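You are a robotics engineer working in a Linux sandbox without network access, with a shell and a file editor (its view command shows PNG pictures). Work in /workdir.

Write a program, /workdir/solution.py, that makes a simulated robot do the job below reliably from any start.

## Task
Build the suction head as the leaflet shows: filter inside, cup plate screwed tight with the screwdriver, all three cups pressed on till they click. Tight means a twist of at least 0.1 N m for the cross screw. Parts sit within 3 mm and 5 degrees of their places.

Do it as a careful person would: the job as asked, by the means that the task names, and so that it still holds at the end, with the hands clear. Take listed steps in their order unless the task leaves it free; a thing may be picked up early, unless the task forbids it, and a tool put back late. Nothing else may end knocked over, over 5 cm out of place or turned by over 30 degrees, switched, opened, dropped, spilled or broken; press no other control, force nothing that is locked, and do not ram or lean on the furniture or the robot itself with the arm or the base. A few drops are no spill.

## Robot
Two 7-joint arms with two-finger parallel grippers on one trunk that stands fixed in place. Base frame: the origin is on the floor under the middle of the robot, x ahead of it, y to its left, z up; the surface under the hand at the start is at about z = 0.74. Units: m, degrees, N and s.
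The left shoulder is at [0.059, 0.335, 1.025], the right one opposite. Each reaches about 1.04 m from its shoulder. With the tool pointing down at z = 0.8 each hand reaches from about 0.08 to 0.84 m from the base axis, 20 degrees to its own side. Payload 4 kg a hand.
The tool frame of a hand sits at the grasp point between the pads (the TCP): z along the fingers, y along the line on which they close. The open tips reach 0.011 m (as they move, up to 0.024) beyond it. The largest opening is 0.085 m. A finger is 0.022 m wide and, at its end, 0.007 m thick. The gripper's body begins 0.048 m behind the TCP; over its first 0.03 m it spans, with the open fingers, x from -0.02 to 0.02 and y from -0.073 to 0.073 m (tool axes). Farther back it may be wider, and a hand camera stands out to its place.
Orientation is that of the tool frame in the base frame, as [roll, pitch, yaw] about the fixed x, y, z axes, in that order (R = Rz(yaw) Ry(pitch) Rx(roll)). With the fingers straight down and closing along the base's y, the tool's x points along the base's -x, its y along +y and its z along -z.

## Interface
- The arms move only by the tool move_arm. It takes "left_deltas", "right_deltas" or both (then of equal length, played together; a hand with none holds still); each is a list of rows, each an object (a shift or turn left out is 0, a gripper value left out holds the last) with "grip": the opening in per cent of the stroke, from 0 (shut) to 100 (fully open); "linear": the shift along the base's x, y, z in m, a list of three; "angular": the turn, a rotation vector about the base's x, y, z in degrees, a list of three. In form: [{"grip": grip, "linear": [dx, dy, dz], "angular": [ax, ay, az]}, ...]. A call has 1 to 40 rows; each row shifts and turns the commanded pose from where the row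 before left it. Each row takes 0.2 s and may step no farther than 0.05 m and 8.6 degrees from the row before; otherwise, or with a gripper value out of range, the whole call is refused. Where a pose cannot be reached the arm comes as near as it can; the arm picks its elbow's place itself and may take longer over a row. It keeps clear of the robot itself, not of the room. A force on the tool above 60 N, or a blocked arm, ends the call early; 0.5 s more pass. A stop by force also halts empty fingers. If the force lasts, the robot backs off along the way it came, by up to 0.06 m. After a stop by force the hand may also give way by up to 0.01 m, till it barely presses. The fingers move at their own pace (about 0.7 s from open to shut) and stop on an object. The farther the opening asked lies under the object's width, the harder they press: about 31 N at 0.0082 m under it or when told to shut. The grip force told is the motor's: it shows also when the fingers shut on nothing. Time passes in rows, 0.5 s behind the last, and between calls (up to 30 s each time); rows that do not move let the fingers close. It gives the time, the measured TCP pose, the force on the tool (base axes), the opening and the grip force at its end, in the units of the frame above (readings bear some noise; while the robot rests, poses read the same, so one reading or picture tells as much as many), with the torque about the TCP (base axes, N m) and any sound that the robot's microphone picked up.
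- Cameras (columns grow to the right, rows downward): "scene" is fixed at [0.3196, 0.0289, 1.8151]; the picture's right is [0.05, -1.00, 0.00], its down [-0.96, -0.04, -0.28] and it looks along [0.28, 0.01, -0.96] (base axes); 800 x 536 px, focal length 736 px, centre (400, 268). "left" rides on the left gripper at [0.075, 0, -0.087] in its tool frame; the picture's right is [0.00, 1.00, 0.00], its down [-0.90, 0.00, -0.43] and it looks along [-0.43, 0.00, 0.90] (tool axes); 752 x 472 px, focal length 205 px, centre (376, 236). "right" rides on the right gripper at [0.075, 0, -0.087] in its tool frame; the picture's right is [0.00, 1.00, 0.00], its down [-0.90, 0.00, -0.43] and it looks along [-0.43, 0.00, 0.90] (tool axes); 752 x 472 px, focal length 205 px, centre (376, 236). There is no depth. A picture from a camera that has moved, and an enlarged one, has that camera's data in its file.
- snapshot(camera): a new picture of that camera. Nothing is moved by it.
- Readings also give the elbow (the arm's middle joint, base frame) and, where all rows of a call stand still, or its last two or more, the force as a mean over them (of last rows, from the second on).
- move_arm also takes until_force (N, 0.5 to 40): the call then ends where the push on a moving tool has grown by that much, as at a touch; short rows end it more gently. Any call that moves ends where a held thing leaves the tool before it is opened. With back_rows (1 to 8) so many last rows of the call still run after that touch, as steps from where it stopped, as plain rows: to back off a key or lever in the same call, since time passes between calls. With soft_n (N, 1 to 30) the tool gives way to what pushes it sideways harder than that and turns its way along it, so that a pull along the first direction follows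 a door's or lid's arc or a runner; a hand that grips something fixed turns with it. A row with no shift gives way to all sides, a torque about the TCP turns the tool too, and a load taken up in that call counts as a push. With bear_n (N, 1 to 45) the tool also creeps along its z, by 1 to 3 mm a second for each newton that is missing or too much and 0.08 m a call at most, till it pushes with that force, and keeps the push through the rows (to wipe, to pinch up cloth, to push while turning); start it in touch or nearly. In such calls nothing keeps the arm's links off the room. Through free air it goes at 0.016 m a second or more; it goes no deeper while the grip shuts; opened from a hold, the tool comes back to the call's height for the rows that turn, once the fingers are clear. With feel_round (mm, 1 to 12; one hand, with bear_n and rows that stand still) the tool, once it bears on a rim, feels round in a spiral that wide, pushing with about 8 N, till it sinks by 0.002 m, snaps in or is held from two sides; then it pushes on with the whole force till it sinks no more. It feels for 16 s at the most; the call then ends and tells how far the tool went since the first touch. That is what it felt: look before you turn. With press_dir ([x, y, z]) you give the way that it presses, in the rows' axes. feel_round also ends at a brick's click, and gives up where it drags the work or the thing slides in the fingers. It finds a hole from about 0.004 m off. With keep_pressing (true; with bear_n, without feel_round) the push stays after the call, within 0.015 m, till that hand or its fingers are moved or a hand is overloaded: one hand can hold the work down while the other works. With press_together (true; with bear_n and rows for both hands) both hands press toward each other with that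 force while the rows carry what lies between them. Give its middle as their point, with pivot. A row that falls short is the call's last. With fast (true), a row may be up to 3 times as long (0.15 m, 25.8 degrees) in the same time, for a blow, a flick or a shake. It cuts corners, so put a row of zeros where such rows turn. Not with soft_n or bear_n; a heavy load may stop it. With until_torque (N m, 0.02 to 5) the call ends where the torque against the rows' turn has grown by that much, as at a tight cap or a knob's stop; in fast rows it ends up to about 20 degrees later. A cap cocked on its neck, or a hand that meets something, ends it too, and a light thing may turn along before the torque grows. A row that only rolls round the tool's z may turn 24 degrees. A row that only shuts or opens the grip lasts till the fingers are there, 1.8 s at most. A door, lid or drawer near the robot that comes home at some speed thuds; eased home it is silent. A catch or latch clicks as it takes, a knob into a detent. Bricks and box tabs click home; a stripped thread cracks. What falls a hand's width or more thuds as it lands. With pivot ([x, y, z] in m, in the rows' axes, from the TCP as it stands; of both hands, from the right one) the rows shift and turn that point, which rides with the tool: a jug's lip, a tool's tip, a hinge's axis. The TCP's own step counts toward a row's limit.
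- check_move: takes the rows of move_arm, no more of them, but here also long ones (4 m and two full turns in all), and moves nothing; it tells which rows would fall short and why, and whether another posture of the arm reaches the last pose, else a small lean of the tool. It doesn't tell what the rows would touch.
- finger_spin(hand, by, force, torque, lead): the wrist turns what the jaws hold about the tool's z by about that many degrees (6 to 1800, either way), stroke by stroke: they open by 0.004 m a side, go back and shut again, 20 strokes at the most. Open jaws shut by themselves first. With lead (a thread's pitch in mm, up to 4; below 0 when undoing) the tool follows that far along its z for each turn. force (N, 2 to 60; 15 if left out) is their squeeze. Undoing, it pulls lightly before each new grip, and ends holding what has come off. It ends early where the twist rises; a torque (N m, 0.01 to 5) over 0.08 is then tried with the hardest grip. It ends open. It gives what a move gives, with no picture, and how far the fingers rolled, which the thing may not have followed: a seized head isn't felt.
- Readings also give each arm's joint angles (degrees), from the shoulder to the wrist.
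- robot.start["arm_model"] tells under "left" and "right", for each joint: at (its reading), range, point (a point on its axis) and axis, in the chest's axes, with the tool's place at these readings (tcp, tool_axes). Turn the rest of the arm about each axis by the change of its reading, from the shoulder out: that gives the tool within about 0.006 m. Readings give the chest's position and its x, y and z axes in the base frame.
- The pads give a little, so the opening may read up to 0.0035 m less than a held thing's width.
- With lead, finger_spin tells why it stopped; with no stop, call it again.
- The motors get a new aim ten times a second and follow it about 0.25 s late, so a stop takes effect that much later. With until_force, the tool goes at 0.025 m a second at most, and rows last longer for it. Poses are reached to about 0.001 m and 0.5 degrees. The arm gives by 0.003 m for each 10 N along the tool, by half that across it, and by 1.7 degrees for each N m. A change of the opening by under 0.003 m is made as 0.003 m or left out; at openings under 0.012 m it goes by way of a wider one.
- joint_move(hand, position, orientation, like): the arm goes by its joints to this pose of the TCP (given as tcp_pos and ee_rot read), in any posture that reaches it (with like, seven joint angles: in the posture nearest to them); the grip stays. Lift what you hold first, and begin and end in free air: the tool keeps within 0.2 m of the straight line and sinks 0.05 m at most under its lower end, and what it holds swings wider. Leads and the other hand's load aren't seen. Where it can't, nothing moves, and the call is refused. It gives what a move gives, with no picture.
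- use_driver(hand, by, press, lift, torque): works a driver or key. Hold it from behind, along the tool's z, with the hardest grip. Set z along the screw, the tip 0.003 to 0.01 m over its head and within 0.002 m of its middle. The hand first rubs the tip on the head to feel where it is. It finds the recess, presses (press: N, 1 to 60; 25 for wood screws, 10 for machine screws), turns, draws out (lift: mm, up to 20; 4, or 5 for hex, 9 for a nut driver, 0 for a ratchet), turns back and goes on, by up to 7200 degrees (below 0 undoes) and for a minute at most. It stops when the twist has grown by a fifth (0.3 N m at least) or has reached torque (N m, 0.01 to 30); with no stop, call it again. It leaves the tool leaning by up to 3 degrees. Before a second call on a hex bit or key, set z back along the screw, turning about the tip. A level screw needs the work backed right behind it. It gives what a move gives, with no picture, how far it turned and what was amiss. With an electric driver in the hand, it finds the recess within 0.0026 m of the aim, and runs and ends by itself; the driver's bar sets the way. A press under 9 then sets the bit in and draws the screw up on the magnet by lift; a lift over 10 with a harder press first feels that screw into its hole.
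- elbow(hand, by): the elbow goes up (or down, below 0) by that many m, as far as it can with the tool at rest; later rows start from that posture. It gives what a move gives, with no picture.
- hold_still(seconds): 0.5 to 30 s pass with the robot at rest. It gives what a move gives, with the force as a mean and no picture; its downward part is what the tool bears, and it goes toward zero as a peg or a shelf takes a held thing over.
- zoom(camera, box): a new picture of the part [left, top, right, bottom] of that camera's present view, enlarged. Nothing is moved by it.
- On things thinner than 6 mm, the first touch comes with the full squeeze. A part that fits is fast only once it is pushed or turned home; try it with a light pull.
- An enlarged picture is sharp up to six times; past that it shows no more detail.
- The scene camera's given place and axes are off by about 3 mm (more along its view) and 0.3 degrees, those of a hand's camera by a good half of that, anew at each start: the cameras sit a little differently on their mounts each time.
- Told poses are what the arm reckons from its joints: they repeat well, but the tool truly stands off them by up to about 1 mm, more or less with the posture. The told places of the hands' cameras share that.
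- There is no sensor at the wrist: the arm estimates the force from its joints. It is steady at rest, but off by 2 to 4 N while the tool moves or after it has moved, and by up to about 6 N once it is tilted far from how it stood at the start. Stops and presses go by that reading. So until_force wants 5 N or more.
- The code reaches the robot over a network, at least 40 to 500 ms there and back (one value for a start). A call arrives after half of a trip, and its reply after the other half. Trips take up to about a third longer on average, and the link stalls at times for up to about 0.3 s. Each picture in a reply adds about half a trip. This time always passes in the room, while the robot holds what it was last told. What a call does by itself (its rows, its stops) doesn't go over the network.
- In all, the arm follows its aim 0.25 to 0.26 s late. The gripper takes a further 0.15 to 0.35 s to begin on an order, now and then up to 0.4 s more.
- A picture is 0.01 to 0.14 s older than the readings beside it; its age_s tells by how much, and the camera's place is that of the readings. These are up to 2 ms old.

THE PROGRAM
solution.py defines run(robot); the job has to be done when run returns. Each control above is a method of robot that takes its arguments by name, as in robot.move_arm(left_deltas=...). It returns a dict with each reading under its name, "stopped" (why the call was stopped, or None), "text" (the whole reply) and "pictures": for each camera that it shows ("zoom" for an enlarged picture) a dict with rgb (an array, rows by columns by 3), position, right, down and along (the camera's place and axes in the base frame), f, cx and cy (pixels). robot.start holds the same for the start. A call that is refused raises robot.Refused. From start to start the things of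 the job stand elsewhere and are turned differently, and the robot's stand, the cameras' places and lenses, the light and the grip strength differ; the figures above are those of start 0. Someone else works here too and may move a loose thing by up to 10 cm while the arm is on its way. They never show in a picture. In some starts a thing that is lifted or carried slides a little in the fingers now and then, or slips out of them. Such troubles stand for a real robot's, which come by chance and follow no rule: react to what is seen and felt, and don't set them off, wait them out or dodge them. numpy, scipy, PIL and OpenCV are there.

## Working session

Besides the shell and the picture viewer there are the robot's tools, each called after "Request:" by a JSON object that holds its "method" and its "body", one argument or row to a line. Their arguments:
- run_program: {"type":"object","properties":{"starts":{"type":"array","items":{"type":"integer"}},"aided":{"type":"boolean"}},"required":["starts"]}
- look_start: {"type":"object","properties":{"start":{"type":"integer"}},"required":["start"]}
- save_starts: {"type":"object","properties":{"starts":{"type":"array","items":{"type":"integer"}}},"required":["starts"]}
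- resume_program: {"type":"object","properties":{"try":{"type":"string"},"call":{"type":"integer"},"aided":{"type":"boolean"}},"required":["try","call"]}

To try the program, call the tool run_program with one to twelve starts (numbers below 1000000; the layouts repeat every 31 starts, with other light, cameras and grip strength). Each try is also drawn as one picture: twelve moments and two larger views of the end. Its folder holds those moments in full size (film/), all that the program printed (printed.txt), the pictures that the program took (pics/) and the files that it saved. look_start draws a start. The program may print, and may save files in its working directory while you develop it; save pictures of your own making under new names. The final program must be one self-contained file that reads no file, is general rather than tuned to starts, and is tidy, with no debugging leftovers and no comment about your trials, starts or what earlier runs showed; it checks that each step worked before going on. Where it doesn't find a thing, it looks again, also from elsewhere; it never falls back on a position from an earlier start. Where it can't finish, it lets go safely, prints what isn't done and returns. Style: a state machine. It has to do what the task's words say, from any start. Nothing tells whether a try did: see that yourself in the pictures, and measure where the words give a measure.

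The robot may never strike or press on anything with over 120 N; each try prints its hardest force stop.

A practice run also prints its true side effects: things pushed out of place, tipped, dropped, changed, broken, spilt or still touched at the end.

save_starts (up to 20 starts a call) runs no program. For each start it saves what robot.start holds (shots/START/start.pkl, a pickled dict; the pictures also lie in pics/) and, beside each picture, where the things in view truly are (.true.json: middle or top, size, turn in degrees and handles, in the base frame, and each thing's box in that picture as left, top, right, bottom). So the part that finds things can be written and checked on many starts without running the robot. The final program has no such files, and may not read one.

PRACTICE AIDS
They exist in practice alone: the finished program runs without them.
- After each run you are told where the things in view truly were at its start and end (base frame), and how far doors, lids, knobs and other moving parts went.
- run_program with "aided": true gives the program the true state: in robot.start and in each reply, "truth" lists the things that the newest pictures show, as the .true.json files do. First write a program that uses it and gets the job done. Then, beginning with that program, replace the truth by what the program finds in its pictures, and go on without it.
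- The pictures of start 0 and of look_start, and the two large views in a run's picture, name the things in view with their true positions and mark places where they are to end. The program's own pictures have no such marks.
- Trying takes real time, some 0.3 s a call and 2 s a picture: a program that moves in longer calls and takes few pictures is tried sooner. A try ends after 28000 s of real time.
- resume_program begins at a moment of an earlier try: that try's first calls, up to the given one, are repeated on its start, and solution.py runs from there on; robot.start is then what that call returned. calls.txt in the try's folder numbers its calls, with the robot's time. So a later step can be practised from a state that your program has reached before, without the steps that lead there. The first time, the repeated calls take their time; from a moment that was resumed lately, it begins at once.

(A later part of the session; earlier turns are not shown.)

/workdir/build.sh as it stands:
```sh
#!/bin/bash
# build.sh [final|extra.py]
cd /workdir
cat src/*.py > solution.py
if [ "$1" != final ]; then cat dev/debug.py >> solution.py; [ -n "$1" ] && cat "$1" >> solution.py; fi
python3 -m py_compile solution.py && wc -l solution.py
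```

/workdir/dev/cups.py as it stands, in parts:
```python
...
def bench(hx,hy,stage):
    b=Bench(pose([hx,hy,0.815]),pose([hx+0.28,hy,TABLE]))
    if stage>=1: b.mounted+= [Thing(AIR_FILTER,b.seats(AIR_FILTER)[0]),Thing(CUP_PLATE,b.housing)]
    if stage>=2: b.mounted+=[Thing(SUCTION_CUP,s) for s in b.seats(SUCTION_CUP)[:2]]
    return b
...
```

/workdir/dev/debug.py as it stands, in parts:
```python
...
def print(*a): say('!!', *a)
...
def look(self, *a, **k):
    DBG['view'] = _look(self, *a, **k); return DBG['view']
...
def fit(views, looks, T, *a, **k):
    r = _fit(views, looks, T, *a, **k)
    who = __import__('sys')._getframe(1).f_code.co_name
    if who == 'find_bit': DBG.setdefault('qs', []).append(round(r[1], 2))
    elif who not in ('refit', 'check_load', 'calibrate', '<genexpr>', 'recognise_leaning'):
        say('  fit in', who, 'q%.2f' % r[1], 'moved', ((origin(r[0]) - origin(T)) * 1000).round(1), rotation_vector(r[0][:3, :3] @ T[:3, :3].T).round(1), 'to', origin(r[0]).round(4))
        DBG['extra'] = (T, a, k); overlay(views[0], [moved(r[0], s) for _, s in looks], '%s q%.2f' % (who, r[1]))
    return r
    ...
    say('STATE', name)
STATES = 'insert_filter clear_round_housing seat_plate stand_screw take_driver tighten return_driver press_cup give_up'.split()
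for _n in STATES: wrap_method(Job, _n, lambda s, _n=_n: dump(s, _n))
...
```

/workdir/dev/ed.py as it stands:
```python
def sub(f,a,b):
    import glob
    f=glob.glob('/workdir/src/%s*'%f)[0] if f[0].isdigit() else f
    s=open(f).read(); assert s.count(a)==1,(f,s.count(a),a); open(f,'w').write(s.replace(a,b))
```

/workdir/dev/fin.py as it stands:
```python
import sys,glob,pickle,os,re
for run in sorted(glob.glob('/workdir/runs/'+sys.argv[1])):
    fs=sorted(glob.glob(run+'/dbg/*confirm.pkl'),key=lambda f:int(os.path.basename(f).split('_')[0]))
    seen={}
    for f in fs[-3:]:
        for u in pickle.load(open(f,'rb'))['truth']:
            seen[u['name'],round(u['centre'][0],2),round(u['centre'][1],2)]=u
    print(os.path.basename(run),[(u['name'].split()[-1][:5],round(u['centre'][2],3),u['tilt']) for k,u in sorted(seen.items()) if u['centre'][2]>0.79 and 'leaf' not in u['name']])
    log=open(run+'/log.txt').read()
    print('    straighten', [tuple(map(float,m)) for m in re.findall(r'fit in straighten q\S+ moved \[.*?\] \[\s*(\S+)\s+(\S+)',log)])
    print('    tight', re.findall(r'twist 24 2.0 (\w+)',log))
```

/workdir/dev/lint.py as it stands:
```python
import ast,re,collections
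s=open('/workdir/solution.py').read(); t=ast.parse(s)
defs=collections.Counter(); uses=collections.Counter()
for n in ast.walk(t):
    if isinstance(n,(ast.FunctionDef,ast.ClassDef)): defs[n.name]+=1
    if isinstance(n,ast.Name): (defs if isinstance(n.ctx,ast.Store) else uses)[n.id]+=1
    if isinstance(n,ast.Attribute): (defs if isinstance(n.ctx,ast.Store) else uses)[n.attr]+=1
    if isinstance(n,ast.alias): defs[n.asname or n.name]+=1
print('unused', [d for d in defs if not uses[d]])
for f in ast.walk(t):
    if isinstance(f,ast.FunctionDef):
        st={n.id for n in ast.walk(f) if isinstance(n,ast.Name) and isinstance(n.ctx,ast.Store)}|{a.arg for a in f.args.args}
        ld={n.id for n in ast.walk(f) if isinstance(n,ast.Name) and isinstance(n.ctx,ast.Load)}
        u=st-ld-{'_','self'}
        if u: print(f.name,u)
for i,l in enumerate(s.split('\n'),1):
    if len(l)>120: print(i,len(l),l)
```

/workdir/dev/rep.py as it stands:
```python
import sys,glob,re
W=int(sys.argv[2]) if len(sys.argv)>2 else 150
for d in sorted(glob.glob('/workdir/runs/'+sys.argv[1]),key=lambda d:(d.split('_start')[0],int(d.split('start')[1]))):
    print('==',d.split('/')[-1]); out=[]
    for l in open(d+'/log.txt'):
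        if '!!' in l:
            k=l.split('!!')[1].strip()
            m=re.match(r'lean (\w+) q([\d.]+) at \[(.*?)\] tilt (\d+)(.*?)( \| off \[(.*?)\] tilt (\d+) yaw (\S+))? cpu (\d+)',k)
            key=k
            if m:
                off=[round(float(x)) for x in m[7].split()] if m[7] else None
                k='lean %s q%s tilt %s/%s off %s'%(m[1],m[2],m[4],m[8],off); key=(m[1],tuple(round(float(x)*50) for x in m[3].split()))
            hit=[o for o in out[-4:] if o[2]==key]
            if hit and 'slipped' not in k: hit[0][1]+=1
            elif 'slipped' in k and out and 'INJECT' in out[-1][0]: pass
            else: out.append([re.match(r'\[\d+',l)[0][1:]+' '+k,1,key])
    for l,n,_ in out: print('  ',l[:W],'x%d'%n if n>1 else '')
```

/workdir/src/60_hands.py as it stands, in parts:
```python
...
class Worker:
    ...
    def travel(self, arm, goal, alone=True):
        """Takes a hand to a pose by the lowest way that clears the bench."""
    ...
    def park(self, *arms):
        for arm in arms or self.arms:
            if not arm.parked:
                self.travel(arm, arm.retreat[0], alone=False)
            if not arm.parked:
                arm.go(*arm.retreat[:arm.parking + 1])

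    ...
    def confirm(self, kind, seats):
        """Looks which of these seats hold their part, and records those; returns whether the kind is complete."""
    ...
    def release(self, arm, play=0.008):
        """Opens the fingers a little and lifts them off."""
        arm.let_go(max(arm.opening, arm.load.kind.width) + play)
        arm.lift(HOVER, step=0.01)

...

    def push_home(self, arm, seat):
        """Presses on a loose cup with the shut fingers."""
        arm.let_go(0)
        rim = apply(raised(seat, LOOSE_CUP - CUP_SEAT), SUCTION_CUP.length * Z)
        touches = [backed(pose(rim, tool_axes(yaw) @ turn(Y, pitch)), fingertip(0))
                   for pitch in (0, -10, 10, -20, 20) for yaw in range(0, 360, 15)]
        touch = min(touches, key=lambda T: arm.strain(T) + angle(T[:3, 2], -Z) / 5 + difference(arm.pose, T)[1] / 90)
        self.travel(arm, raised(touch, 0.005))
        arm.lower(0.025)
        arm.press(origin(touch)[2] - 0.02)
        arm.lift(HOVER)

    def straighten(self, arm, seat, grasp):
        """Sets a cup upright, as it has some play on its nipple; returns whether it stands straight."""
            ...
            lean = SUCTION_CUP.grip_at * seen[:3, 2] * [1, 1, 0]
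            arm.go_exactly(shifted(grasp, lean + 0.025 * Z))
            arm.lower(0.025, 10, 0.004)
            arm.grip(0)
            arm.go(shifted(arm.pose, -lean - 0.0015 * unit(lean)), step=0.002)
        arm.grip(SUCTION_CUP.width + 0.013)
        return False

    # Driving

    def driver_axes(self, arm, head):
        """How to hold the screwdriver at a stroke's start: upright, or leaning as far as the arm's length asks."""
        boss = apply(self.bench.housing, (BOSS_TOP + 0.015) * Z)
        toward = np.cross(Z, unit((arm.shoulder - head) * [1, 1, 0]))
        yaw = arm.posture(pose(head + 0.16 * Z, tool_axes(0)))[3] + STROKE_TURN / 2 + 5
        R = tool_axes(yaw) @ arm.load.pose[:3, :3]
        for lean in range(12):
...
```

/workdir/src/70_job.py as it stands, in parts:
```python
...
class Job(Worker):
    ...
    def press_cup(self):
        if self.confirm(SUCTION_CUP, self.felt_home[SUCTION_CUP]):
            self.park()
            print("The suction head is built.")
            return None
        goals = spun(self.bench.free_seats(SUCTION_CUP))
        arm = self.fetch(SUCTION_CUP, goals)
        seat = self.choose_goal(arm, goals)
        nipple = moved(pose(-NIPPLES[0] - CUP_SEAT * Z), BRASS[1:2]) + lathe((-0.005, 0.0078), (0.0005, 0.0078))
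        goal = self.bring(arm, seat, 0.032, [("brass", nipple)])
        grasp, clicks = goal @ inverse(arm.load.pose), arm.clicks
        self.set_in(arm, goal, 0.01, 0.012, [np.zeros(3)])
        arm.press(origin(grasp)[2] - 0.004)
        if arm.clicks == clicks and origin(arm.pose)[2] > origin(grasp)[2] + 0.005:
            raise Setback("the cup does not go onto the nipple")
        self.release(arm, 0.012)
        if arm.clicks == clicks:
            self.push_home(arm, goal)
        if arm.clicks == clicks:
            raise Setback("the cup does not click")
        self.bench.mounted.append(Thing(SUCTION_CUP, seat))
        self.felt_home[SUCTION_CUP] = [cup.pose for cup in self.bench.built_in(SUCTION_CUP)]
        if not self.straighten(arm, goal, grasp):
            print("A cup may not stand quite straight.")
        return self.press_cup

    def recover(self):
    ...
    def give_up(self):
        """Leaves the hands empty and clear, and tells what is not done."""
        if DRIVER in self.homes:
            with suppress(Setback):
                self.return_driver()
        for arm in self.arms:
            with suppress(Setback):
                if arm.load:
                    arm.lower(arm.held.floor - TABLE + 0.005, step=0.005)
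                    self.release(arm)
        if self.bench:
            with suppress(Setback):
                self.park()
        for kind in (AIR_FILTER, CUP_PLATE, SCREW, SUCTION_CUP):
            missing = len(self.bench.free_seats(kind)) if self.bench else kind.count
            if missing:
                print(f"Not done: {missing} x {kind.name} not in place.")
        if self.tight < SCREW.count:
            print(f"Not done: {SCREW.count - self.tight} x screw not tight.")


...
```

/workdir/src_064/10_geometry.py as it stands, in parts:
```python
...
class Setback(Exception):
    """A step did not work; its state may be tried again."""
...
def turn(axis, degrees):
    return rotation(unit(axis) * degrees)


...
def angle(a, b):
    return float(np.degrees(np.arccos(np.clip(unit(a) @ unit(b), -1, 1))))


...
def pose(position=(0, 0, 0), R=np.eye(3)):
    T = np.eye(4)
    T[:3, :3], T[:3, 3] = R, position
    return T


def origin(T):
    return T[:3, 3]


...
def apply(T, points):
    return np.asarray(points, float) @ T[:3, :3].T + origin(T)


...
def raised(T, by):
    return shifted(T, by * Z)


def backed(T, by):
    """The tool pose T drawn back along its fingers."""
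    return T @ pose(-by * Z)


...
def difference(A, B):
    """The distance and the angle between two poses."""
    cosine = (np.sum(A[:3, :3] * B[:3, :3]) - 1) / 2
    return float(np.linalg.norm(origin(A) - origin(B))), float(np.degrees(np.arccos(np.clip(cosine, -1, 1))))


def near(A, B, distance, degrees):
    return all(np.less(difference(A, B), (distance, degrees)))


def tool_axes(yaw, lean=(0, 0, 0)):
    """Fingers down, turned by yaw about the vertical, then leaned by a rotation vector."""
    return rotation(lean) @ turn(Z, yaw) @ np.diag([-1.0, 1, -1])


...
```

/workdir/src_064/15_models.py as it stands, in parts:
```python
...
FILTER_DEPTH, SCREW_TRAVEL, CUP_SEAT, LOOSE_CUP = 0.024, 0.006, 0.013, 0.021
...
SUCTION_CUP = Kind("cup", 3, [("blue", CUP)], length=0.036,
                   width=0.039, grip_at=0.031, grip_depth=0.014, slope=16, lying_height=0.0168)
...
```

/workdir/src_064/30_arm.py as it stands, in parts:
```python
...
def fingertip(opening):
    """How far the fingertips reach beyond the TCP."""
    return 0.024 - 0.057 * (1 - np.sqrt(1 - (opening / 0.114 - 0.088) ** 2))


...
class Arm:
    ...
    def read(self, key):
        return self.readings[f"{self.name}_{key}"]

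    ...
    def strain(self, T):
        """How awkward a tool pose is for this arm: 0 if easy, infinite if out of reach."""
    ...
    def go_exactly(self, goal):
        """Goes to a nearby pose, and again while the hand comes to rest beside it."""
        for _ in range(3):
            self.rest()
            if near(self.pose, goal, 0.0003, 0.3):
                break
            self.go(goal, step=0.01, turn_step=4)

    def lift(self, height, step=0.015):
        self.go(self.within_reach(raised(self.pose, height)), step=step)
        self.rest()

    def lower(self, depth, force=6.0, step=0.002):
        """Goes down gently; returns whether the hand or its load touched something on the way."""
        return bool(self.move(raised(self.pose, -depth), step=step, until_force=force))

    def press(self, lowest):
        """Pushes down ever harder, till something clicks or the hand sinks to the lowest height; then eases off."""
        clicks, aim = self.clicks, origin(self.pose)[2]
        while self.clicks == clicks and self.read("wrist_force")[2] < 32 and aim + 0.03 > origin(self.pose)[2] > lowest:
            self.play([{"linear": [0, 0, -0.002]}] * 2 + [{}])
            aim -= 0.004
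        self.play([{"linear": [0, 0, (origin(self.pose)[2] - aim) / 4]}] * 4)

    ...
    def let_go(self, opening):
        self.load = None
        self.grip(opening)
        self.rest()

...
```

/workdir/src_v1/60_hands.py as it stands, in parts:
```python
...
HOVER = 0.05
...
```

```bash
cd /workdir; python3 - <<'E'
exec(open('/workdir/dev/ed.py').read())
s=open('/workdir/src/60_hands.py').read()
old=s[s.index('    def push_home(self, arm, seat):'):s.index('    # Driving')]
new='''    def push_home(self, arms, seat):
        """Presses on the middle of a cup with shut fingers, as upright as the reach allows; returns the arm."""
        def cost(choice):
            arm, T = choice
            return arm.strain(T) + angle(T[:3, 2], -Z) / 2 + difference(arm.pose, T)[1] / 90 + 3 * arm.parked \\
                + 4 * sum(near(T, other, 0.012, 20) for other in self.tried)

        rim = apply(raised(seat, LOOSE_CUP - CUP_SEAT), SUCTION_CUP.length * Z)
        touches = [backed(pose(rim, tool_axes(yaw) @ turn(Y, pitch)), fingertip(0))
                   for pitch in (0, -4, 4, -10, 10, -20, 20) for yaw in range(0, 360, 15)]
        arm, touch = min(itertools.product(arms, touches), key=cost)
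        self.tried.append(touch)
        arm.let_go(0)
        self.travel(arm, raised(touch, 0.005))
        arm.go_exactly(raised(touch, 0.003))
        arm.lower(0.023)
        arm.press(origin(touch)[2] - 0.02)
        arm.lift(HOVER)
        return arm

    def set_square(self, seat):
        """Pushes a cup square, as it has some play on its nipple; returns whether it is seen to stand straight."""
        for _ in range(3):
            view = self.push_home(self.arms, seat).look(apply(seat, 0.02 * Z), 0.04)
            seen, quality = fit([view], SUCTION_CUP.looks, seat, (0.001, 0.001, 0.001), (4, 4, 0), rounds=5)
            if quality > 0.35 and angle(seen[:3, 2], Z) < 3:
                return True
        return False

'''
sub('60',old,new)
sub('70','''        if self.confirm(SUCTION_CUP, self.felt_home[SUCTION_CUP]):
            self.park()
            print("The suction head is built.")
            return None
''','''        if self.confirm(SUCTION_CUP, self.felt_home[SUCTION_CUP]):
            return self.square_cups
''')
sub('70','''        if arm.clicks == clicks and origin(arm.pose)[2] > origin(grasp)[2] + 0.005:
            raise Setback("the cup does not go onto the nipple")
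        self.release(arm, 0.012)
        if arm.clicks == clicks:
            self.push_home(arm, goal)
        if arm.clicks == clicks:
''','''        if arm.clicks == clicks and origin(arm.pose)[2] < origin(grasp)[2] + 0.005:
            self.release(arm, 0.012)
            self.push_home([arm], goal)
        if arm.clicks == clicks:
''')
sub('70','''        if not self.straighten(arm, goal, grasp):
            print("A cup may not stand quite straight.")
        return self.press_cup
''','''        if arm.load:
            self.release(arm, 0.012)
        return self.press_cup

    def square_cups(self):
        seats = self.bench.seats(SUCTION_CUP)
        askew = sum(not self.set_square(seat) for seat in seats)
        if not self.confirm(SUCTION_CUP, seats):
            return self.press_cup
        self.park()
        print(f"Not done: {askew} x cup not seen to stand straight." if askew else "The suction head is built.")
        return None
''')
E
sed -i "s/return_driver press_cup give_up/return_driver press_cup square_cups give_up/" dev/debug.py; sed -i 's/fit in straighten/fit in set_square/' dev/fin.py; python3 dev/lint.py; ./build.sh; grep -n -B3 -A3 "no clear way" runs/0[56]*/log.txt | cut -c1-220 | head -60
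```

```text
unused ['_before_rake', '__getattr__', '_']
overlay {'n'}
before_load {'s'}
after_load {'r'}
after_slip {'r'}
_before_rake {'s'}
measure {'quality'}
2119 137 NAMES = {'air filter': AIR_FILTER, 'cup plate': CUP_PLATE, 'cross screw': SCREW, 'suction cup': SUCTION_CUP, 'cross screwdriver': DRIVER}
2136 393                         builtins.print(DBG['calls'], name, h, len(kw.get(h + '_deltas', [])), {k: v for k, v in kw.items() if 'deltas' not in k}, [x for x in kw.get(h + '_deltas', [])[:1] if 'grip' in x], r[h + '_tcp_pos'], r[h + '_ee_rot'], 'F', r[h + '_wrist_force'], 'w', r[h + '_opening'], r[h + '_gripper_force'], r[h + '_joint angles'], (r['stopped'] or '')[:70], file=MOVES, flush=True)
2137 139             if name == 'check_move' and 'every row is in reach' not in r['text']: say('   check_move:', r['text'][:160].replace('\n', ' '))
2141 137             if name == 'use_driver': say('   ', [l for l in r['text'].split('\n') if not l.startswith(('left', 'right', 'chest', 't:'))])
2155 174         pickle.dump(dict(view=v.__dict__, items=items, truth=DBG['truth'], tag=tag, extra=DBG.pop('extra', None)), open('dbg/%03d_%s.pkl' % (DBG['n'], tag.split()[0]), 'wb'))
2200 146     yaw, lean = yaw_and_lean(T[:3, :3]); return '%s yaw %.0f lean %.0f@%.0f' % (origin(T).round(4), yaw, np.linalg.norm(lean), bearing(-T[:3, 2]))
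2205 182     h.quality = arm.load.quality; say('  load', versus(h), 'moved', (d * 1000).round(1), rotation_vector(arm.load.pose[:3, :3] @ DBG['hold'][:3, :3].T).round(1), 'open', arm.opening)
2207 137     overlay(DBG['view'], [moved(h.pose, s) for _, s in HELD_LOOKS.get(h.kind, h.kind.looks)], 'load_%s q%.2f' % (h.kind.name, h.quality))
2209 150 wrap_method(Worker, 'close_on', lambda s, t, g: say(' grasp', t.kind.name, g.arm.name, describe(g.pose), 'open %.3f cost %.1f' % (g.opening, g.cost)),
2210 159             lambda s, r, t, g: say('  closed', g.arm.opening, 'off', ((origin(g.arm.pose) - origin(g.pose)) * 1000).round(1), 'q', g.arm.read('joint angles')))
2211 214 wrap_method(Worker, 'set_in', lambda s, arm, goal, *a, **k: (say(' set_in', describe(goal @ inverse(arm.load.pose)), 'q', arm.read('joint angles')), DBG.update(goal=goal)), lambda s, *a, **k: DBG.pop('goal', None))
2212 195 wrap_method(Arm, 'lower', None, lambda arm, r, *a, **k: 'goal' in DBG and arm.load and say('   poke', r, ((origin(arm.held.pose) - origin(DBG['goal'])) * 1000).round(1), arm.read('wrist_force')))
2214 122 wrap_method(Arm, 'calibrate', None, lambda s, r: say('calibrated', s.name, s.camera.error * 1000, s.read('joint angles')))
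2215 230 wrap_method(Job, 'find_fixtures', None, lambda s, r: s.bench and say('housing', origin(s.bench.housing), bearing(s.bench.housing[:3, 0]), s.scene.error, 'leaflet', origin(s.bench.leaflet), 'parkings', [a.parking for a in s.arms]))
2222 182         say('  fit in', who, 'q%.2f' % r[1], 'moved', ((origin(r[0]) - origin(T)) * 1000).round(1), rotation_vector(r[0][:3, :3] @ T[:3, :3].T).round(1), 'to', origin(r[0]).round(4))
2245 127     d = {k: enc(v) for k, v in job.__dict__.items() if k not in ('left', 'right', 'arms', 'scene', 'interrupted', 'get_ready')}
2247 185     pickle.dump(dict(job=d, cams=cams, loads=[enc(a.load) for a in job.arms], state=name, parkings=[a.parking for a in job.arms]), open('states/%d_%s.pkl' % (DBG['calls'], name), 'wb'))
2249 127 STATES = 'insert_filter clear_round_housing seat_plate stand_screw take_driver tighten return_driver press_cup give_up'.split()
2263 212 wrap_method(Worker, 'find_bit', None, lambda s, r, arm, R: arm.load and (say('  bit', (origin(arm.load.pose) * 1000).round(1), 'q', DBG.pop('qs', None), 'lean %.0f' % angle(R[:, 2], Z), arm.read('joint angles')),
2266 169 wrap_method(Arm, 'twist', None, lambda arm, r, p, ax, deg, pace: say('   twist', deg, pace, r, tipinfo(arm), arm.read('wrist_force'), 'j7', arm.read('joint angles')[6]))
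2267 192 wrap_method(Arm, 'press', None, lambda arm, r, f: say('   press', arm.clicks, round(1000 * (origin(arm.pose)[2] - f), 1), arm.read('wrist_force'), arm.load and origin(arm.held.pose).round(4)))
2276 171         say('!! LANDED', [((np.array(u['centre']) - origin(job.bench.housing)).round(3).tolist(), u['tilt']) for u in DBG['truth'] if NAMES.get(u['name']) is DBG['lost']])
2292 132         pickle.dump(dict(view=enc(view), bench=enc(self), truth=DBG['truth'], found=r), open('marks/%04d.pkl' % DBG['calls'], 'wb'))
2303 133     say('!! RAKE', versus(a[1]), r and (r[0].name, describe(r[1]), bearing(r[2])), 'cpu %.0f' % (time.process_time() - t0)); return r
2308 177         say('!! RAKED from', (screw.middle - h).round(3), 'to', [((np.array(u['centre']) - h).round(3).tolist(), u['tilt']) for u in DBG['truth'] if u['name'] == 'cross screw'])
2310 2558 RESUME = (823, 'eJy1WHtYE1cWDxAE0bVaUCtVdF1R6gNsoa5ayqVQF2sEumg1bfULIRmYaF5mJihUqFRBwVmFMrZ8YCnKii4Cn6I8FmMviCJLBd/CggIR8YUmWFrAx+omk8zwQU2IYO8fuTPnnHvP7/7m3HPuzRb2nnccWVSLId0Im3WyMFL/YBuGSAUoSdj6Ub1eZIfKlJhIGkESE6RKiTzKnSeQKRB3iVKMi/gKBT+KJEbzFIhAJsVwhVKAk6m64ZQlSdhJhQaTVJLDiif9rcLI7WQI6cax4rA57AQSdSBshXiUHNEPsg5fSCbuMOhtCCtvMigoaNkLXaN+OCycDEv03/J11sdX2l9oAWtGiEdcJA5YxuayXrrJ2qONlkPGzthiDq3L9K2rYN77t07gVBCgjna6b0LfZ0fqYBB2YoQfLkZwEh2JjtavDB3Tf10TdEirInrJqZe1QLzaOyP0VBmk52irOb18zKcPaDmg7Wj9fduMQ8i3Z00ipYAW3LEQqUSmlOKIkFxLuuk+70qU+pIjwkViHFGYhf9HET35C+EHLcH3LIIfADoNrzjphs4gbOViPo6Q6NiBckygQDYOaTVwjmz2hvmmV7ObO93b5ZOq1xI2/VGjHkPBG5MrqUqdZxrvtU7Eqiqn7A/AS9gIlPIhcVy6+yxvn8stk5i3HmwWRPy12iTm9gvTmx7HDoljH3N4ox+f356x9TZM2bDSb/PJ28wGjfmXy1z1CjUwygFtR+vJwK6lsN50hA8RL0LYimUyDKG26mDY6TkGziq5nGh1fHHTAHkntFvj5DkzZ59KddKhVfynPcxajHJv2m7/kuKu/125ayH2u2ud90+M+d4QH6OoXShUiCIHySw5pHS23bld4B435vOkNg24Ke9doT1yAaaOe+P599lqcEKSUDQSy4OIZqy7fekFkB60OVtyTQNUC5pD1hA1UHH628R1v/TFz45g2WL7qHywEJ7adbTHssQYANoKz/0WlTtXz/sIiQjDEExHvDJBV7yUckyX2hMJW1whMmROc6sxMJiiohmk/dQEHiic49gG+n+BFG9aP8b3w6Yzf95nKopgrJdftUuAZXnSHL7DPyX/UrisA7ygWgv8eJrGowpUgv0Nb9xOv9EOJkyOI3ZubYGHl3PvRhd3wB3YqFjnxcXQZsG5A17dx0Ei9d6XASdS9lr48MGJx/JvLIuUofCXHfDP0ODp7Sb5k6U1hHHPN5rk74eC5vKPTg0fn89k3sozrlpQphB8kKmshGmOi0q6e86AZ3N/u1z++DYobck+oH2nEvo0eirOZmnhgpD8WUL7DHhzhShhklOxSf6a0jfh0+OGj6/u2vZNh3rq4KbR45qyR2sZ/lT+76r2rm4CtNxox/jzv1KIna8/9Tv/z6k40cLIi3jv9ejh49u2q+15wsUbIHRGndPsmg7AXZd/s/z4GXDQK34M+t49kPKXtKJpU+6DJMfot6UnWqB7gso61Poy2LYi/btZkcXw11FJ+KG2qwyOt+eF+HWP08Cmnafr//E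a4q/Li/Tce6QDEJN3bpzp0Mrw90WZ9Up/SSMjN9ox+sZjRJEmu9Jk/L0u/uRpkyrUgotQKj5SUv2zhpmvscCh6tKzVkDLjXaMPulR2bMN4nJowi/8W85XaTB3+PiSR6RWxCRfgOPh0oAbdzWMP26v/OcqVSug5UY7xt/6XPdUNLvAJH/1pXzHLM3w8TkkZS5fFJVLVzhmvvyNk1y9p9DVohMY7VS0/j+ziB7x4RqT/L0KPl1pR2USXYXRX6jYHJFUSKKuCWaL5EC4dOtfVvrc0E+DlJVXuj2g+1GfoaHsqY37MfNO+0CUzDFkrl1DcNfZ44x+OMcQHcp55lFW3nTuvqV4AHh+Vy8RgTd+V2KMcnDaaEfrTZUYQynVviqXHuZRejZsSBPUVoP354Q05HnWQx7xZal6zkN4MKsuHV99B5xYdmxeMecYOMqGvSWXHoInJRl26qPXoFLyac4j1xLwDSv6vWfL+45F3Vy/vP/urQFxETPtn1RYjHKVeZQTQr48uYydDGTGtKMO/LXr6zUXYW1YjKb432qwzeWHULe1eRAzpqPmfUETi3/SgElOqsLNrTUQH3B42zmEw5uSGBmOiHGefk/pt5QhAtbqLoZ8Q8jqj2wfoUsRJcFGEb6QDNKd5UQRKE5yrAmHMDFfiOjGioVmF8oWOMW67MmD9s5f4Q1VwaC248OshV1a8CB/WqjqxyK46nrg1PNlY0F17Q4bfTDw7kUGZxYFw+tPrlo/3T0eTF3yNGNRlxaKR3w+MXDVLZ+iv797ZKpuPlZI/Mzx87+zcKFsAV+CvfwIahNPAX2Lsm9FfKm+PNzQ+yK+L0+M9Kgta0qclxAYYPXGx7qunsHA0Y96WQT09xZm8JJl7Fn8QbyxplVwFzXPhqy3HArnz1+o24HJhXDsUx/LvBnXlGXsW4WDeeO++dkjLxFkTYlLeZLxPmA1Rx+AnwmAwRt1z+ILKVaDgnRvGK7/V4EYKVcgGMbT33IJezlfsV4kjaCMOCwOC1G6/x+If73E')
2318 133     return seen, 'lean %s %.1f true %s z %.3f' % (np.degrees(seen[:2, 2]).round(1), angle(seen[:3, 2], Z), u['tilt'], u['centre'][2])
2326 136     top = min((backed(pose(apply(seat, 0.031 * Z), tool_axes(y)), fingertip(0.039) - 0.014) for y in range(0, 360, 15)), key=arm.strain)
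2345 125                 self.travel(arm, raised(touch, 0.012)); arm.lower(0.025); arm.press(origin(touch)[2] - 0.02); arm.lift(HOVER)
2314 solution.py
```

Request:
{"method": "run_program", "body": {
  "starts": [52,53,54,55,56,57,58,59,60,61,228,232],
  "aided": true
}}

```text
start 52: the program ran to its end; ended at 1981 s after 1005 calls; force stops 0; side effects: none; picture: runs/069_start52/film.png
truly, at the start (base frame, m): air filter middle [0.686, 0.218, 0.759], turned 96.0 degrees; cup plate middle [0.566, 0.358, 0.755], turned 101.0 degrees; cross screw middle [0.618, 0.213, 0.744], turned -117.0 degrees; cross screw middle [0.535, 0.059, 0.744], turned -102.0 degrees; suction cup middle [0.801, 0.058, 0.758], turned 125.0 degrees; suction cup middle [0.668, 0.014, 0.758], turned -122.0 degrees; suction cup middle [0.756, -0.155, 0.758], turned -16.0 degrees; cross screwdriver middle [0.429, -0.081, 0.755], turned -63.0 degrees
truly, at the end (base frame, m): cup plate middle [0.635, 0.09, 0.83], turned -91.0 degrees; cross screw middle [0.65, 0.125, 0.818], turned 106.0 degrees; cross screw middle [0.65, 0.055, 0.818], turned -91.0 degrees; suction cup middle [0.68, 0.14, 0.846], turned 43.0 degrees; suction cup middle [0.678, 0.04, 0.846], turned -161.0 degrees; suction cup middle [0.592, 0.091, 0.846], turned -17.0 degrees

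start 53: the program ran to its end; ended at 2014 s after 1066 calls; force stops 0; side effects: none; picture: runs/069_start53/film.png
truly, at the start (base frame, m): air filter middle [0.352, 0.1, 0.759], turned 136.0 degrees; cup plate middle [0.64, 0.259, 0.755], turned -171.0 degrees; cross screw middle [0.727, 0.006, 0.744], turned 98.0 degrees; cross screw middle [0.661, 0.125, 0.744], turned -88.0 degrees; suction cup middle [0.597, 0.112, 0.758], turned 156.0 degrees; suction cup middle [0.516, 0.024, 0.758], turned 109.0 degrees; suction cup middle [0.703, -0.062, 0.758], turned 49.0 degrees; cross screwdriver middle [0.465, -0.274, 0.755], turned -55.0 degrees
truly, at the end (base frame, m): air filter middle [0.6, -0.011, 0.81], turned 78.0 degrees; cup plate middle [0.585, -0.01, 0.83], turned -90.0 degrees; suction cup middle [0.63, 0.04, 0.846], turned -124.0 degrees; suction cup middle [0.629, -0.06, 0.846], turned -132.0 degrees; suction cup middle [0.542, -0.01, 0.846], turned -23.0 degrees; cross screwdriver middle [0.467, -0.273, 0.755], turned -56.0 degrees

start 54: the program ran to its end; ended at 2399 s after 1369 calls; force stops 0; side effects: none; picture: runs/069_start54/film.png
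truly, at the start (base frame, m): air filter middle [0.713, 0.194, 0.759], turned 167.0 degrees; cup plate middle [0.602, 0.384, 0.755], turned 143.0 degrees; cross screw middle [0.662, 0.229, 0.75], turned 1.0 degrees; suction cup middle [0.709, 0.043, 0.758], turned -26.0 degrees; suction cup middle [0.57, 0.083, 0.758], turned -79.0 degrees; suction cup middle [0.739, -0.146, 0.758], turned 28.0 degrees; cross screwdriver middle [0.422, 0.058, 0.755], turned -117.0 degrees
truly, at the end (base frame, m): cup plate middle [0.585, 0.19, 0.83], turned -90.0 degrees; cross screw middle [0.6, 0.225, 0.818], turned 120.0 degrees; cross screw middle [0.6, 0.155, 0.818], turned -43.0 degrees; suction cup middle [0.629, 0.24, 0.846], turned 110.0 degrees; suction cup middle [0.629, 0.14, 0.846], turned 82.0 degrees; suction cup middle [0.542, 0.191, 0.846], turned -30.0 degrees; short divider middle [0.465, -0.885, 0.769], turned -90.0 degrees; short divider middle [0.515, -0.885, 0.769], turned -90.0 degrees

start 55: the program ran to its end; ended at 1839 s after 954 calls; force stops 0; side effects: none; picture: runs/069_start55/film.png
truly, at the start (base frame, m): air filter middle [0.436, 0.047, 0.759], turned 6.0 degrees; cup plate middle [0.58, 0.341, 0.755], turned 161.0 degrees; cross screw middle [0.538, -0.179, 0.744], turned -11.0 degrees; cross screw middle [0.714, -0.32, 0.744], turned -83.0 degrees; suction cup middle [0.628, 0.197, 0.758], turned -58.0 degrees; suction cup middle [0.657, -0.046, 0.758], turned -38.0 degrees; suction cup middle [0.734, -0.042, 0.758], turned -165.0 degrees; cross screwdriver middle [0.421, -0.107, 0.755], turned -84.0 degrees
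truly, at the end (base frame, m): air filter middle [0.6, 0.041, 0.81], turned -57.0 degrees; cup plate middle [0.585, 0.041, 0.83], turned -91.0 degrees; cross screw middle [0.6, 0.075, 0.818], turned 86.0 degrees; cross screw middle [0.6, 0.005, 0.818], turned -115.0 degrees; suction cup middle [0.63, 0.09, 0.846], turned 24.0 degrees; suction cup middle [0.628, -0.01, 0.846], turned 143.0 degrees; suction cup middle [0.542, 0.041, 0.846], turned 100.0 degrees

start 56: the program ran to its end; ended at 2079 s after 942 calls; force stops 0; side effects: none; picture: runs/069_start56/film.png
truly, at the start (base frame, m): air filter middle [0.709, 0.221, 0.759], turned 21.0 degrees; cup plate middle [0.484, 0.46, 0.755], turned 155.0 degrees; cross screw middle [0.531, 0.065, 0.744], turned 107.0 degrees; suction cup middle [0.606, -0.127, 0.758], turned 47.0 degrees; suction cup middle [0.728, -0.04, 0.758], turned -56.0 degrees; suction cup middle [0.687, 0.139, 0.758], turned -71.0 degrees; cross screwdriver middle [0.502, -0.083, 0.755], turned -82.0 degrees; leaflet middle [0.861, 0.224, 0.873], turned -91.0 degrees
truly, at the end (base frame, m): air filter middle [0.6, 0.191, 0.81], turned 169.0 degrees; cup plate middle [0.585, 0.191, 0.83], turned -91.0 degrees; cross screw middle [0.6, 0.155, 0.818], turned -119.0 degrees; cross screw middle [0.6, 0.225, 0.818], turned 112.0 degrees; suction cup middle [0.542, 0.191, 0.846], turned -24.0 degrees; suction cup middle [0.629, 0.14, 0.846], turned -66.0 degrees; suction cup middle [0.63, 0.24, 0.846], turned -131.0 degrees; short divider middle [0.515, -0.885, 0.769], turned -90.0 degrees

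start 57: the program ran to its end; ended at 2357 s after 1211 calls; force stops 0; side effects: none; picture: runs/069_start57/film.png
truly, at the start (base frame, m): air filter middle [0.597, 0.034, 0.759], turned 38.0 degrees; cup plate middle [0.648, 0.413, 0.755], turned -63.0 degrees; cross screw middle [0.722, 0.089, 0.744], turned -31.0 degrees; cross screw middle [0.793, -0.078, 0.744], turned 8.0 degrees; suction cup middle [0.686, 0.082, 0.758], turned 65.0 degrees; suction cup middle [0.524, 0.06, 0.758], turned -21.0 degrees; suction cup middle [0.722, -0.209, 0.758], turned 117.0 degrees; cross screwdriver middle [0.526, -0.112, 0.755], turned -74.0 degrees
truly, at the end (base frame, m): air filter middle [0.601, 0.14, 0.81], turned 105.0 degrees; cup plate middle [0.585, 0.14, 0.83], turned -90.0 degrees; cross screw middle [0.6, 0.105, 0.818], turned 1.0 degrees; cross screw middle [0.6, 0.175, 0.818], turned 84.0 degrees; suction cup middle [0.629, 0.09, 0.846], turned 105.0 degrees; suction cup middle [0.63, 0.19, 0.846], turned -88.0 degrees; suction cup middle [0.542, 0.141, 0.846], turned 139.0 degrees

start 58: the program ran to its end; ended at 5066 s after 2494 calls; force stops 0; side effects: none; picture: runs/069_start58/film.png
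truly, at the start (base frame, m): air filter middle [0.596, 0.058, 0.759], turned -175.0 degrees; cup plate middle [0.693, 0.472, 0.755], turned -104.0 degrees; cross screw middle [0.497, 0.136, 0.744], turned -80.0 degrees; suction cup middle [0.683, -0.086, 0.77], turned 0.0 degrees; suction cup middle [0.597, -0.119, 0.758], turned 2.0 degrees; suction cup middle [0.719, -0.165, 0.758], turned 144.0 degrees; cross screwdriver middle [0.426, 0.054, 0.755], turned -78.0 degrees
truly, at the end (base frame, m): cup plate middle [0.585, 0.19, 0.83], turned -90.0 degrees; cross screw middle [0.6, 0.155, 0.818], turned -150.0 degrees; cross screw middle [0.6, 0.225, 0.818], turned 120.0 degrees; suction cup middle [0.683, -0.086, 0.77], turned 0.0 degrees; suction cup middle [0.597, -0.119, 0.758], turned 2.0 degrees; suction cup middle [0.719, -0.165, 0.758], turned 144.0 degrees; short divider middle [0.465, -0.885, 0.769], turned -90.0 degrees; short divider middle [0.515, -0.885, 0.769], turned -90.0 degrees

start 59: the program ran to its end; ended at 1963 s after 966 calls; force stops 0; side effects: none; picture: runs/069_start59/film.png
truly, at the start (base frame, m): air filter middle [0.467, 0.11, 0.759], turned -25.0 degrees; cup plate middle [0.669, 0.328, 0.755], turned -152.0 degrees; cross screw middle [0.757, 0.074, 0.744], turned -17.0 degrees; cross screw middle [0.627, 0.204, 0.744], turned -20.0 degrees; suction cup middle [0.576, 0.181, 0.758], turned -96.0 degrees; suction cup middle [0.709, -0.235, 0.758], turned 115.0 degrees; suction cup middle [0.605, -0.237, 0.758], turned -174.0 degrees; cross screwdriver middle [0.473, -0.147, 0.755], turned -88.0 degrees
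truly, at the end (base frame, m): air filter middle [0.6, 0.09, 0.81], turned -65.0 degrees; cup plate middle [0.585, 0.09, 0.83], turned -90.0 degrees; suction cup middle [0.629, 0.14, 0.846], turned 12.0 degrees; suction cup middle [0.542, 0.09, 0.846], turned 11.0 degrees; suction cup middle [0.629, 0.04, 0.846], turned 136.0 degrees

start 60: the program ran to its end; ended at 1759 s after 934 calls; force stops 0; side effects: none; picture: runs/069_start60/film.png
truly, at the start (base frame, m): air filter middle [0.743, 0.259, 0.759], turned -129.0 degrees; cup plate middle [0.516, 0.25, 0.755], turned 119.0 degrees; cross screw middle [0.792, 0.304, 0.744], turned -22.0 degrees; cross screw middle [0.791, 0.023, 0.744], turned 75.0 degrees; suction cup middle [0.618, 0.102, 0.758], turned -135.0 degrees; suction cup middle [0.811, 0.104, 0.758], turned 90.0 degrees; suction cup middle [0.718, -0.158, 0.758], turned 105.0 degrees; cross screwdriver middle [0.544, 0.03, 0.755], turned -71.0 degrees
truly, at the end (base frame, m): air filter middle [0.65, 0.19, 0.81], turned -52.0 degrees; cup plate middle [0.635, 0.19, 0.83], turned -90.0 degrees; cross screw middle [0.65, 0.155, 0.818], turned 87.0 degrees; cross screw middle [0.65, 0.225, 0.818], turned 135.0 degrees; suction cup middle [0.679, 0.24, 0.846], turned 141.0 degrees; suction cup middle [0.679, 0.14, 0.846], turned 8.0 degrees; suction cup middle [0.592, 0.19, 0.846], turned 56.0 degrees; short divider middle [0.515, -0.885, 0.769], turned -90.0 degrees

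start 61: the program ran to its end; ended at 2132 s after 943 calls; force stops 0; side effects: none; picture: runs/069_start61/film.png
truly, at the start (base frame, m): air filter middle [0.605, -0.12, 0.759], turned 123.0 degrees; cup plate middle [0.633, 0.29, 0.755], turned -145.0 degrees; cross screw middle [0.717, -0.363, 0.744], turned -36.0 degrees; cross screw middle [0.532, -0.124, 0.744], turned 100.0 degrees; suction cup middle [0.685, 0.057, 0.758], turned -62.0 degrees; suction cup middle [0.754, -0.068, 0.758], turned 69.0 degrees; suction cup middle [0.714, -0.155, 0.758], turned 67.0 degrees; cross screwdriver middle [0.46, -0.177, 0.755], turned -96.0 degrees
truly, at the end (base frame, m): air filter middle [0.601, -0.01, 0.81], turned 33.0 degrees; cup plate middle [0.585, -0.01, 0.83], turned -90.0 degrees; cross screw middle [0.6, -0.045, 0.818], turned 179.0 degrees; cross screw middle [0.6, 0.025, 0.818], turned 77.0 degrees; suction cup middle [0.629, -0.06, 0.846], turned -30.0 degrees; suction cup middle [0.629, 0.04, 0.846], turned 8.0 degrees; suction cup middle [0.542, -0.01, 0.846], turned 1.0 degrees

start 228: the program ran to its end; ended at 1864 s after 953 calls; force stops 0; side effects: none; picture: runs/069_start228/film.png
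truly, at the start (base frame, m): air filter middle [0.511, 0.041, 0.759], turned -17.0 degrees; cup plate middle [0.585, 0.333, 0.755], turned -112.0 degrees; cross screw middle [0.684, -0.295, 0.744], turned 154.0 degrees; cross screw middle [0.763, 0.098, 0.744], turned -57.0 degrees; suction cup middle [0.74, 0.182, 0.758], turned 56.0 degrees; suction cup middle [0.567, 0.185, 0.756], turned -2.0 degrees; suction cup middle [0.58, -0.065, 0.758], turned -89.0 degrees; cross screwdriver middle [0.466, -0.14, 0.755], turned -112.0 degrees
truly, at the end (base frame, m): air filter middle [0.6, 0.09, 0.81], turned 43.0 degrees; cup plate middle [0.585, 0.09, 0.83], turned -90.0 degrees; cross screw middle [0.6, 0.055, 0.818], turned -106.0 degrees; cross screw middle [0.6, 0.125, 0.818], turned -114.0 degrees; suction cup middle [0.629, 0.039, 0.846], turned 154.0 degrees; suction cup middle [0.542, 0.09, 0.846], turned 177.0 degrees; suction cup middle [0.629, 0.14, 0.846], turned -6.0 degrees

start 232: the program ran to its end; ended at 2186 s after 1046 calls; force stops 0; side effects: none; picture: runs/069_start232/film.png
truly, at the start (base frame, m): air filter middle [0.564, 0.124, 0.759], turned -11.0 degrees; cup plate middle [0.558, 0.292, 0.755], turned 120.0 degrees; cross screw middle [0.706, 0.167, 0.744], turned -72.0 degrees; cross screw middle [0.657, 0.147, 0.744], turned -81.0 degrees; suction cup middle [0.529, -0.051, 0.758], turned 58.0 degrees; suction cup middle [0.767, -0.268, 0.756], turned -88.0 degrees; suction cup middle [0.609, -0.153, 0.756], turned -98.0 degrees; cross screwdriver middle [0.531, -0.22, 0.755], turned -74.0 degrees
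truly, at the end (base frame, m): air filter middle [0.65, 0.04, 0.81], turned 78.0 degrees; cup plate middle [0.635, 0.04, 0.83], turned -90.0 degrees; cross screw middle [0.65, 0.005, 0.818], turned -122.0 degrees; cross screw middle [0.65, 0.075, 0.818], turned 73.0 degrees; suction cup middle [0.592, 0.04, 0.846], turned -13.0 degrees; suction cup middle [0.679, 0.09, 0.846], turned -144.0 degrees; suction cup middle [0.679, -0.01, 0.846], turned 112.0 degrees
```

```bash
cd /workdir; python3 dev/rep.py '069*' 200; python3 dev/fin.py '069*'
```

```text
== 069_start52
   760 press_cup: the cup is not where it was 
   781 lean cup q0.73 tilt 78/78 off [0, 0, 1] 
   1005 The suction head is built. 
== 069_start53
   144 clear_round_housing: the screw slipped out of the right hand 
   150 LANDED [([-0.05, 0.026, -0.063], 78), ([0.061, 0.136, -0.071], 78)] 
   166 lean screw q0.64 tilt 78/78 off [1, -1, 0] 
   292 RAKE screw q0.64 at [0.5512 0.0144 0.7523] tilt 78 | off [ 1.2 -0.6  0.3] tilt 78 yaw 124.0 None cpu 4 
   397 take_driver: the screwdriver slipped out of the right hand 
   403 LANDED [([-0.132, -0.266, -0.06], 0)] 
   418 lean screwdriver q0.59 tilt 87/0 off [0, 1, 0] 
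   842 press_cup: the cup is not where it was 
   866 lean cup q0.65 tilt 80/81 off [1, 0, 3] 
   1066 The suction head is built. 
== 069_start54
   275 RAKE screw q0.53 at [0.6671 0.2246 0.7443] tilt 78 | off [ 5.1 -4.4 -5.7] tilt 90 yaw 1.0 ('left', '[0.6681 0.229  0.777 ] yaw 75 lean 40@75', 45.0) cpu 2 
   292 RAKED from [ 0.067  0.035 -0.071] to [([0.081, -0.077, -0.071], 78), ([0.075, 0.06, -0.066], 180)] 
   312 lean screw q0.45 tilt 180/180 off [1, 2, 0] 
   453 stand_screw: the screw slipped out of the left hand 
   460 LANDED [([0.001, -0.06, -0.058], 180), ([0.075, 0.06, -0.066], 180)] 
   517 lean screw q0.19 tilt 78/180 off [-15, -103, -13] 
   559 lean screw q0.56 tilt 180/180 off [1, 0, 0] 
   559 RAKE screw q0.45 at [0.676  0.2517 0.749 ] tilt 180 | off [1.  1.7 0. ] tilt 180 yaw 18.0 ('left', '[0.6814 0.245  0.7793] yaw 75 lean 40@75', 105.00000000000001) cpu 3 
   575 RAKED from [ 0.076  0.062 -0.066] to [([0.001, -0.06, -0.058], 180), ([0.063, 0.108, -0.066], 180)] 
   595 lean screw q0.47 tilt 180/180 off [1, 1, 0] 
   595 RAKE screw q0.56 at [0.6018 0.1305 0.757 ] tilt 180 | off [0.8 0.5 0. ] tilt 180 yaw -106.0 None cpu 4 
   1095 return_driver: the screwdriver slipped out of the left hand 
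   1100 LANDED [] 
   1115 lean screwdriver q0.51 tilt 87/101 off [3, 1, 3] 
   1369 The suction head is built. 
== 069_start55
   663 return_driver: the screwdriver slipped out of the left hand 
   669 LANDED [] 
   684 lean screwdriver q0.54 tilt 87/0 off [-1, -2, 0] 
   954 The suction head is built. 
== 069_start56
   942 The suction head is built. 
== 069_start57
   165 clear_round_housing: the screw slipped out of the left hand 
   171 LANDED [([0.116, -0.054, -0.071], 78), ([0.193, -0.218, -0.071], 78)] 
   192 lean screw q0.61 tilt 78/78 off [0, 0, 0] 
   938 press_cup: the cup does not click 
   962 lean cup q0.71 tilt 52/52 off [0, 0, 1] 
   1211 The suction head is built. 
== 069_start58
   673 return_driver: the screwdriver slipped out of the left hand 
   680 LANDED [] 
   758 lean screwdriver q0.23 tilt 155/74 off [122, 91, -52] x3
   758 return_driver: no screwdriver is to be seen x6
   1056 lean screwdriver q0.32 tilt 94/74 off [35, 90, 30] 
   1078 lean screwdriver q0.31 tilt 164/74 off [24, 81, 58] 
   1154 lean screwdriver q0.23 tilt 155/74 off [122, 91, -52] x3
   1232 lean screwdriver q0.23 tilt 155/74 off [122, 91, -53] x2
   1232 return_driver: no screwdriver is to be seen x6
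   1530 lean screwdriver q0.27 tilt 78/74 off [176, 65, 13] 
   1686 lean screwdriver q0.40 tilt 78/74 off [32, 85, 31] 
   1695 return_driver: the screwdriver is not where it was x2
   1772 lean screwdriver q0.25 tilt 79/74 off [151, 90, 22] 
   1772 return_driver: no screwdriver is to be seen 
   1836 lean screwdriver q0.76 tilt 96/74 off [11, 0, 0] 
   1910 lean screwdriver q0.69 tilt 31/74 off [26, 2, 3] 
   1917 return_driver: there is no way to take the screwdriver x2
   1933 lean screwdriver q0.35 tilt 164/74 off [22, 82, 51] 
   2012 lean screwdriver q0.24 tilt 155/74 off [120, 92, -52] x2
   2012 return_driver: no screwdriver is to be seen x5
   2090 lean screwdriver q0.34 tilt 63/74 off [19, 59, 36] 
   2168 lean screwdriver q0.26 tilt 92/76 off [121, 66, -3] 
   2324 lean screwdriver q0.23 tilt 155/76 off [118, 92, -53] 
   2403 lean screwdriver q0.43 tilt 47/76 off [79, 167, 32] 
   2413 return_driver: the screwdriver is not where it was 
   2491 lean screwdriver q0.23 tilt 155/76 off [120, 92, -53] 
   2494 Not done: 3 x cup not in place. 
== 069_start59
   69 insert_filter: the filter is not where it was 
   95 lean filter q0.73 tilt 0/0 off [0, 0, 0] 
   312 stand_screw: the screw slipped out of the left hand 
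   318 LANDED [([-0.001, 0.111, -0.071], 78)] 
   341 lean screw q0.58 tilt 78/78 off [0, 0, 0] 
   966 The suction head is built. 
== 069_start60
   249 stand_screw: the screw slipped out of the left hand 
   255 LANDED [([0.095, 0.274, -0.071], 78), ([0.001, 0.036, 0.009], 0)] 
   279 lean screw q0.60 tilt 78/78 off [0, -1, 0] 
   934 The suction head is built. 
== 069_start61
   289 stand_screw: the screw slipped out of the right hand 
   295 LANDED [([-0.178, 0.176, -0.071], 78), ([0.0, 0.034, 0.009], 0)] 
   318 lean screw q0.60 tilt 78/78 off [0, 1, 0] 
   943 The suction head is built. 
== 069_start228
   230 stand_screw: the screw slipped out of the left hand 
   236 LANDED [([0.0, -0.035, 0.009], 0), ([-0.129, -0.081, -0.071], 78)] 
   259 lean screw q0.66 tilt 78/78 off [0, -1, 0] 
   953 The suction head is built. 
== 069_start232
   838 press_cup: the cup does not go in x2
   870 lean cup q0.68 tilt 67/67 off [0, 0, 3] 
   930 lean cup q0.67 tilt 67/67 off [0, -1, 2] 
   1046 The suction head is built. 
069_start228 [('filte', 0.81, 0), ('screw', 0.818, 0), ('screw', 0.818, 0), ('plate', 0.83, 0), ('cup', 0.846, 0), ('cup', 0.846, 0), ('cup', 0.846, 0)]
    straighten [(-0.1, 0.0), (-0.0, 0.2), (0.0, 0.5)]
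    tight ['True', 'True']
069_start232 [('filte', 0.81, 0), ('screw', 0.818, 0), ('screw', 0.818, 0), ('plate', 0.83, 0), ('cup', 0.846, 0), ('cup', 0.846, 0), ('cup', 0.846, 0)]
    straighten [(-0.0, 0.0), (-0.1, -0.2), (-0.1, 0.9)]
    tight ['True', 'True']
069_start52 [('screw', 0.818, 0), ('screw', 0.818, 0), ('plate', 0.83, 0), ('cup', 0.846, 0), ('cup', 0.846, 0), ('cup', 0.846, 0)]
    straighten [(0.1, 0.4), (0.1, 0.1), (-0.0, 0.4)]
    tight ['True', 'True']
069_start53 [('filte', 0.81, 0), ('screw', 0.818, 0), ('screw', 0.818, 0), ('plate', 0.83, 0), ('cup', 0.846, 0), ('cup', 0.846, 0), ('cup', 0.846, 0)]
    straighten [(-0.2, 0.0), (-0.1, -0.2), (-0.3, 0.5)]
    tight ['True', 'True']
069_start54 [('screw', 0.818, 0), ('screw', 0.818, 0), ('plate', 0.83, 0), ('cup', 0.846, 0), ('cup', 0.846, 0), ('cup', 0.846, 0)]
    straighten [(-0.1, 0.0), (0.1, 0.0), (-0.0, 0.3)]
    tight ['True', 'True']
069_start55 [('filte', 0.81, 0), ('screw', 0.818, 0), ('screw', 0.818, 0), ('plate', 0.83, 0), ('cup', 0.846, 0), ('cup', 0.846, 0), ('cup', 0.846, 0)]
    straighten [(-0.1, -0.0), (0.0, 0.1), (-0.3, 0.2)]
    tight ['True', 'True']
069_start56 [('filte', 0.81, 0), ('screw', 0.818, 0), ('screw', 0.818, 0), ('plate', 0.83, 0), ('cup', 0.846, 0), ('cup', 0.846, 0), ('cup', 0.846, 0)]
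    straighten [(-0.0, -0.1), (0.0, -0.1), (-0.2, 0.3)]
    tight ['True', 'True']
069_start57 [('filte', 0.81, 0), ('screw', 0.818, 0), ('screw', 0.818, 0), ('plate', 0.83, 0), ('cup', 0.846, 0), ('cup', 0.846, 0), ('cup', 0.846, 0)]
    straighten [(0.0, -0.1), (0.2, -0.2), (-0.0, 0.4)]
    tight ['True', 'True']
069_start58 [('filte', 0.81, 0), ('screw', 0.824, 0), ('screw', 0.824, 0), ('plate', 0.83, 0)]
    straighten []
    tight ['True', 'True']
069_start59 [('filte', 0.81, 0), ('screw', 0.818, 0), ('screw', 0.818, 0), ('plate', 0.83, 0), ('cup', 0.846, 0), ('cup', 0.846, 0), ('cup', 0.846, 0)]
    straighten [(0.0, -0.0), (0.1, 0.0), (0.2, 0.4)]
    tight ['True', 'True']
069_start60 [('filte', 0.81, 0), ('screw', 0.818, 0), ('screw', 0.818, 0), ('plate', 0.83, 0), ('cup', 0.846, 0), ('cup', 0.846, 0), ('cup', 0.846, 0)]
    straighten [(-0.0, 0.2), (-0.1, 0.3), (0.1, 0.3)]
    tight ['True', 'True']
069_start61 [('filte', 0.81, 0), ('screw', 0.818, 0), ('screw', 0.818, 0), ('plate', 0.83, 0), ('cup', 0.846, 0), ('cup', 0.846, 0), ('cup', 0.846, 0)]
    straighten [(0.0, -0.1), (0.2, 0.1), (0.4, 0.4)]
    tight ['True', 'True']
```

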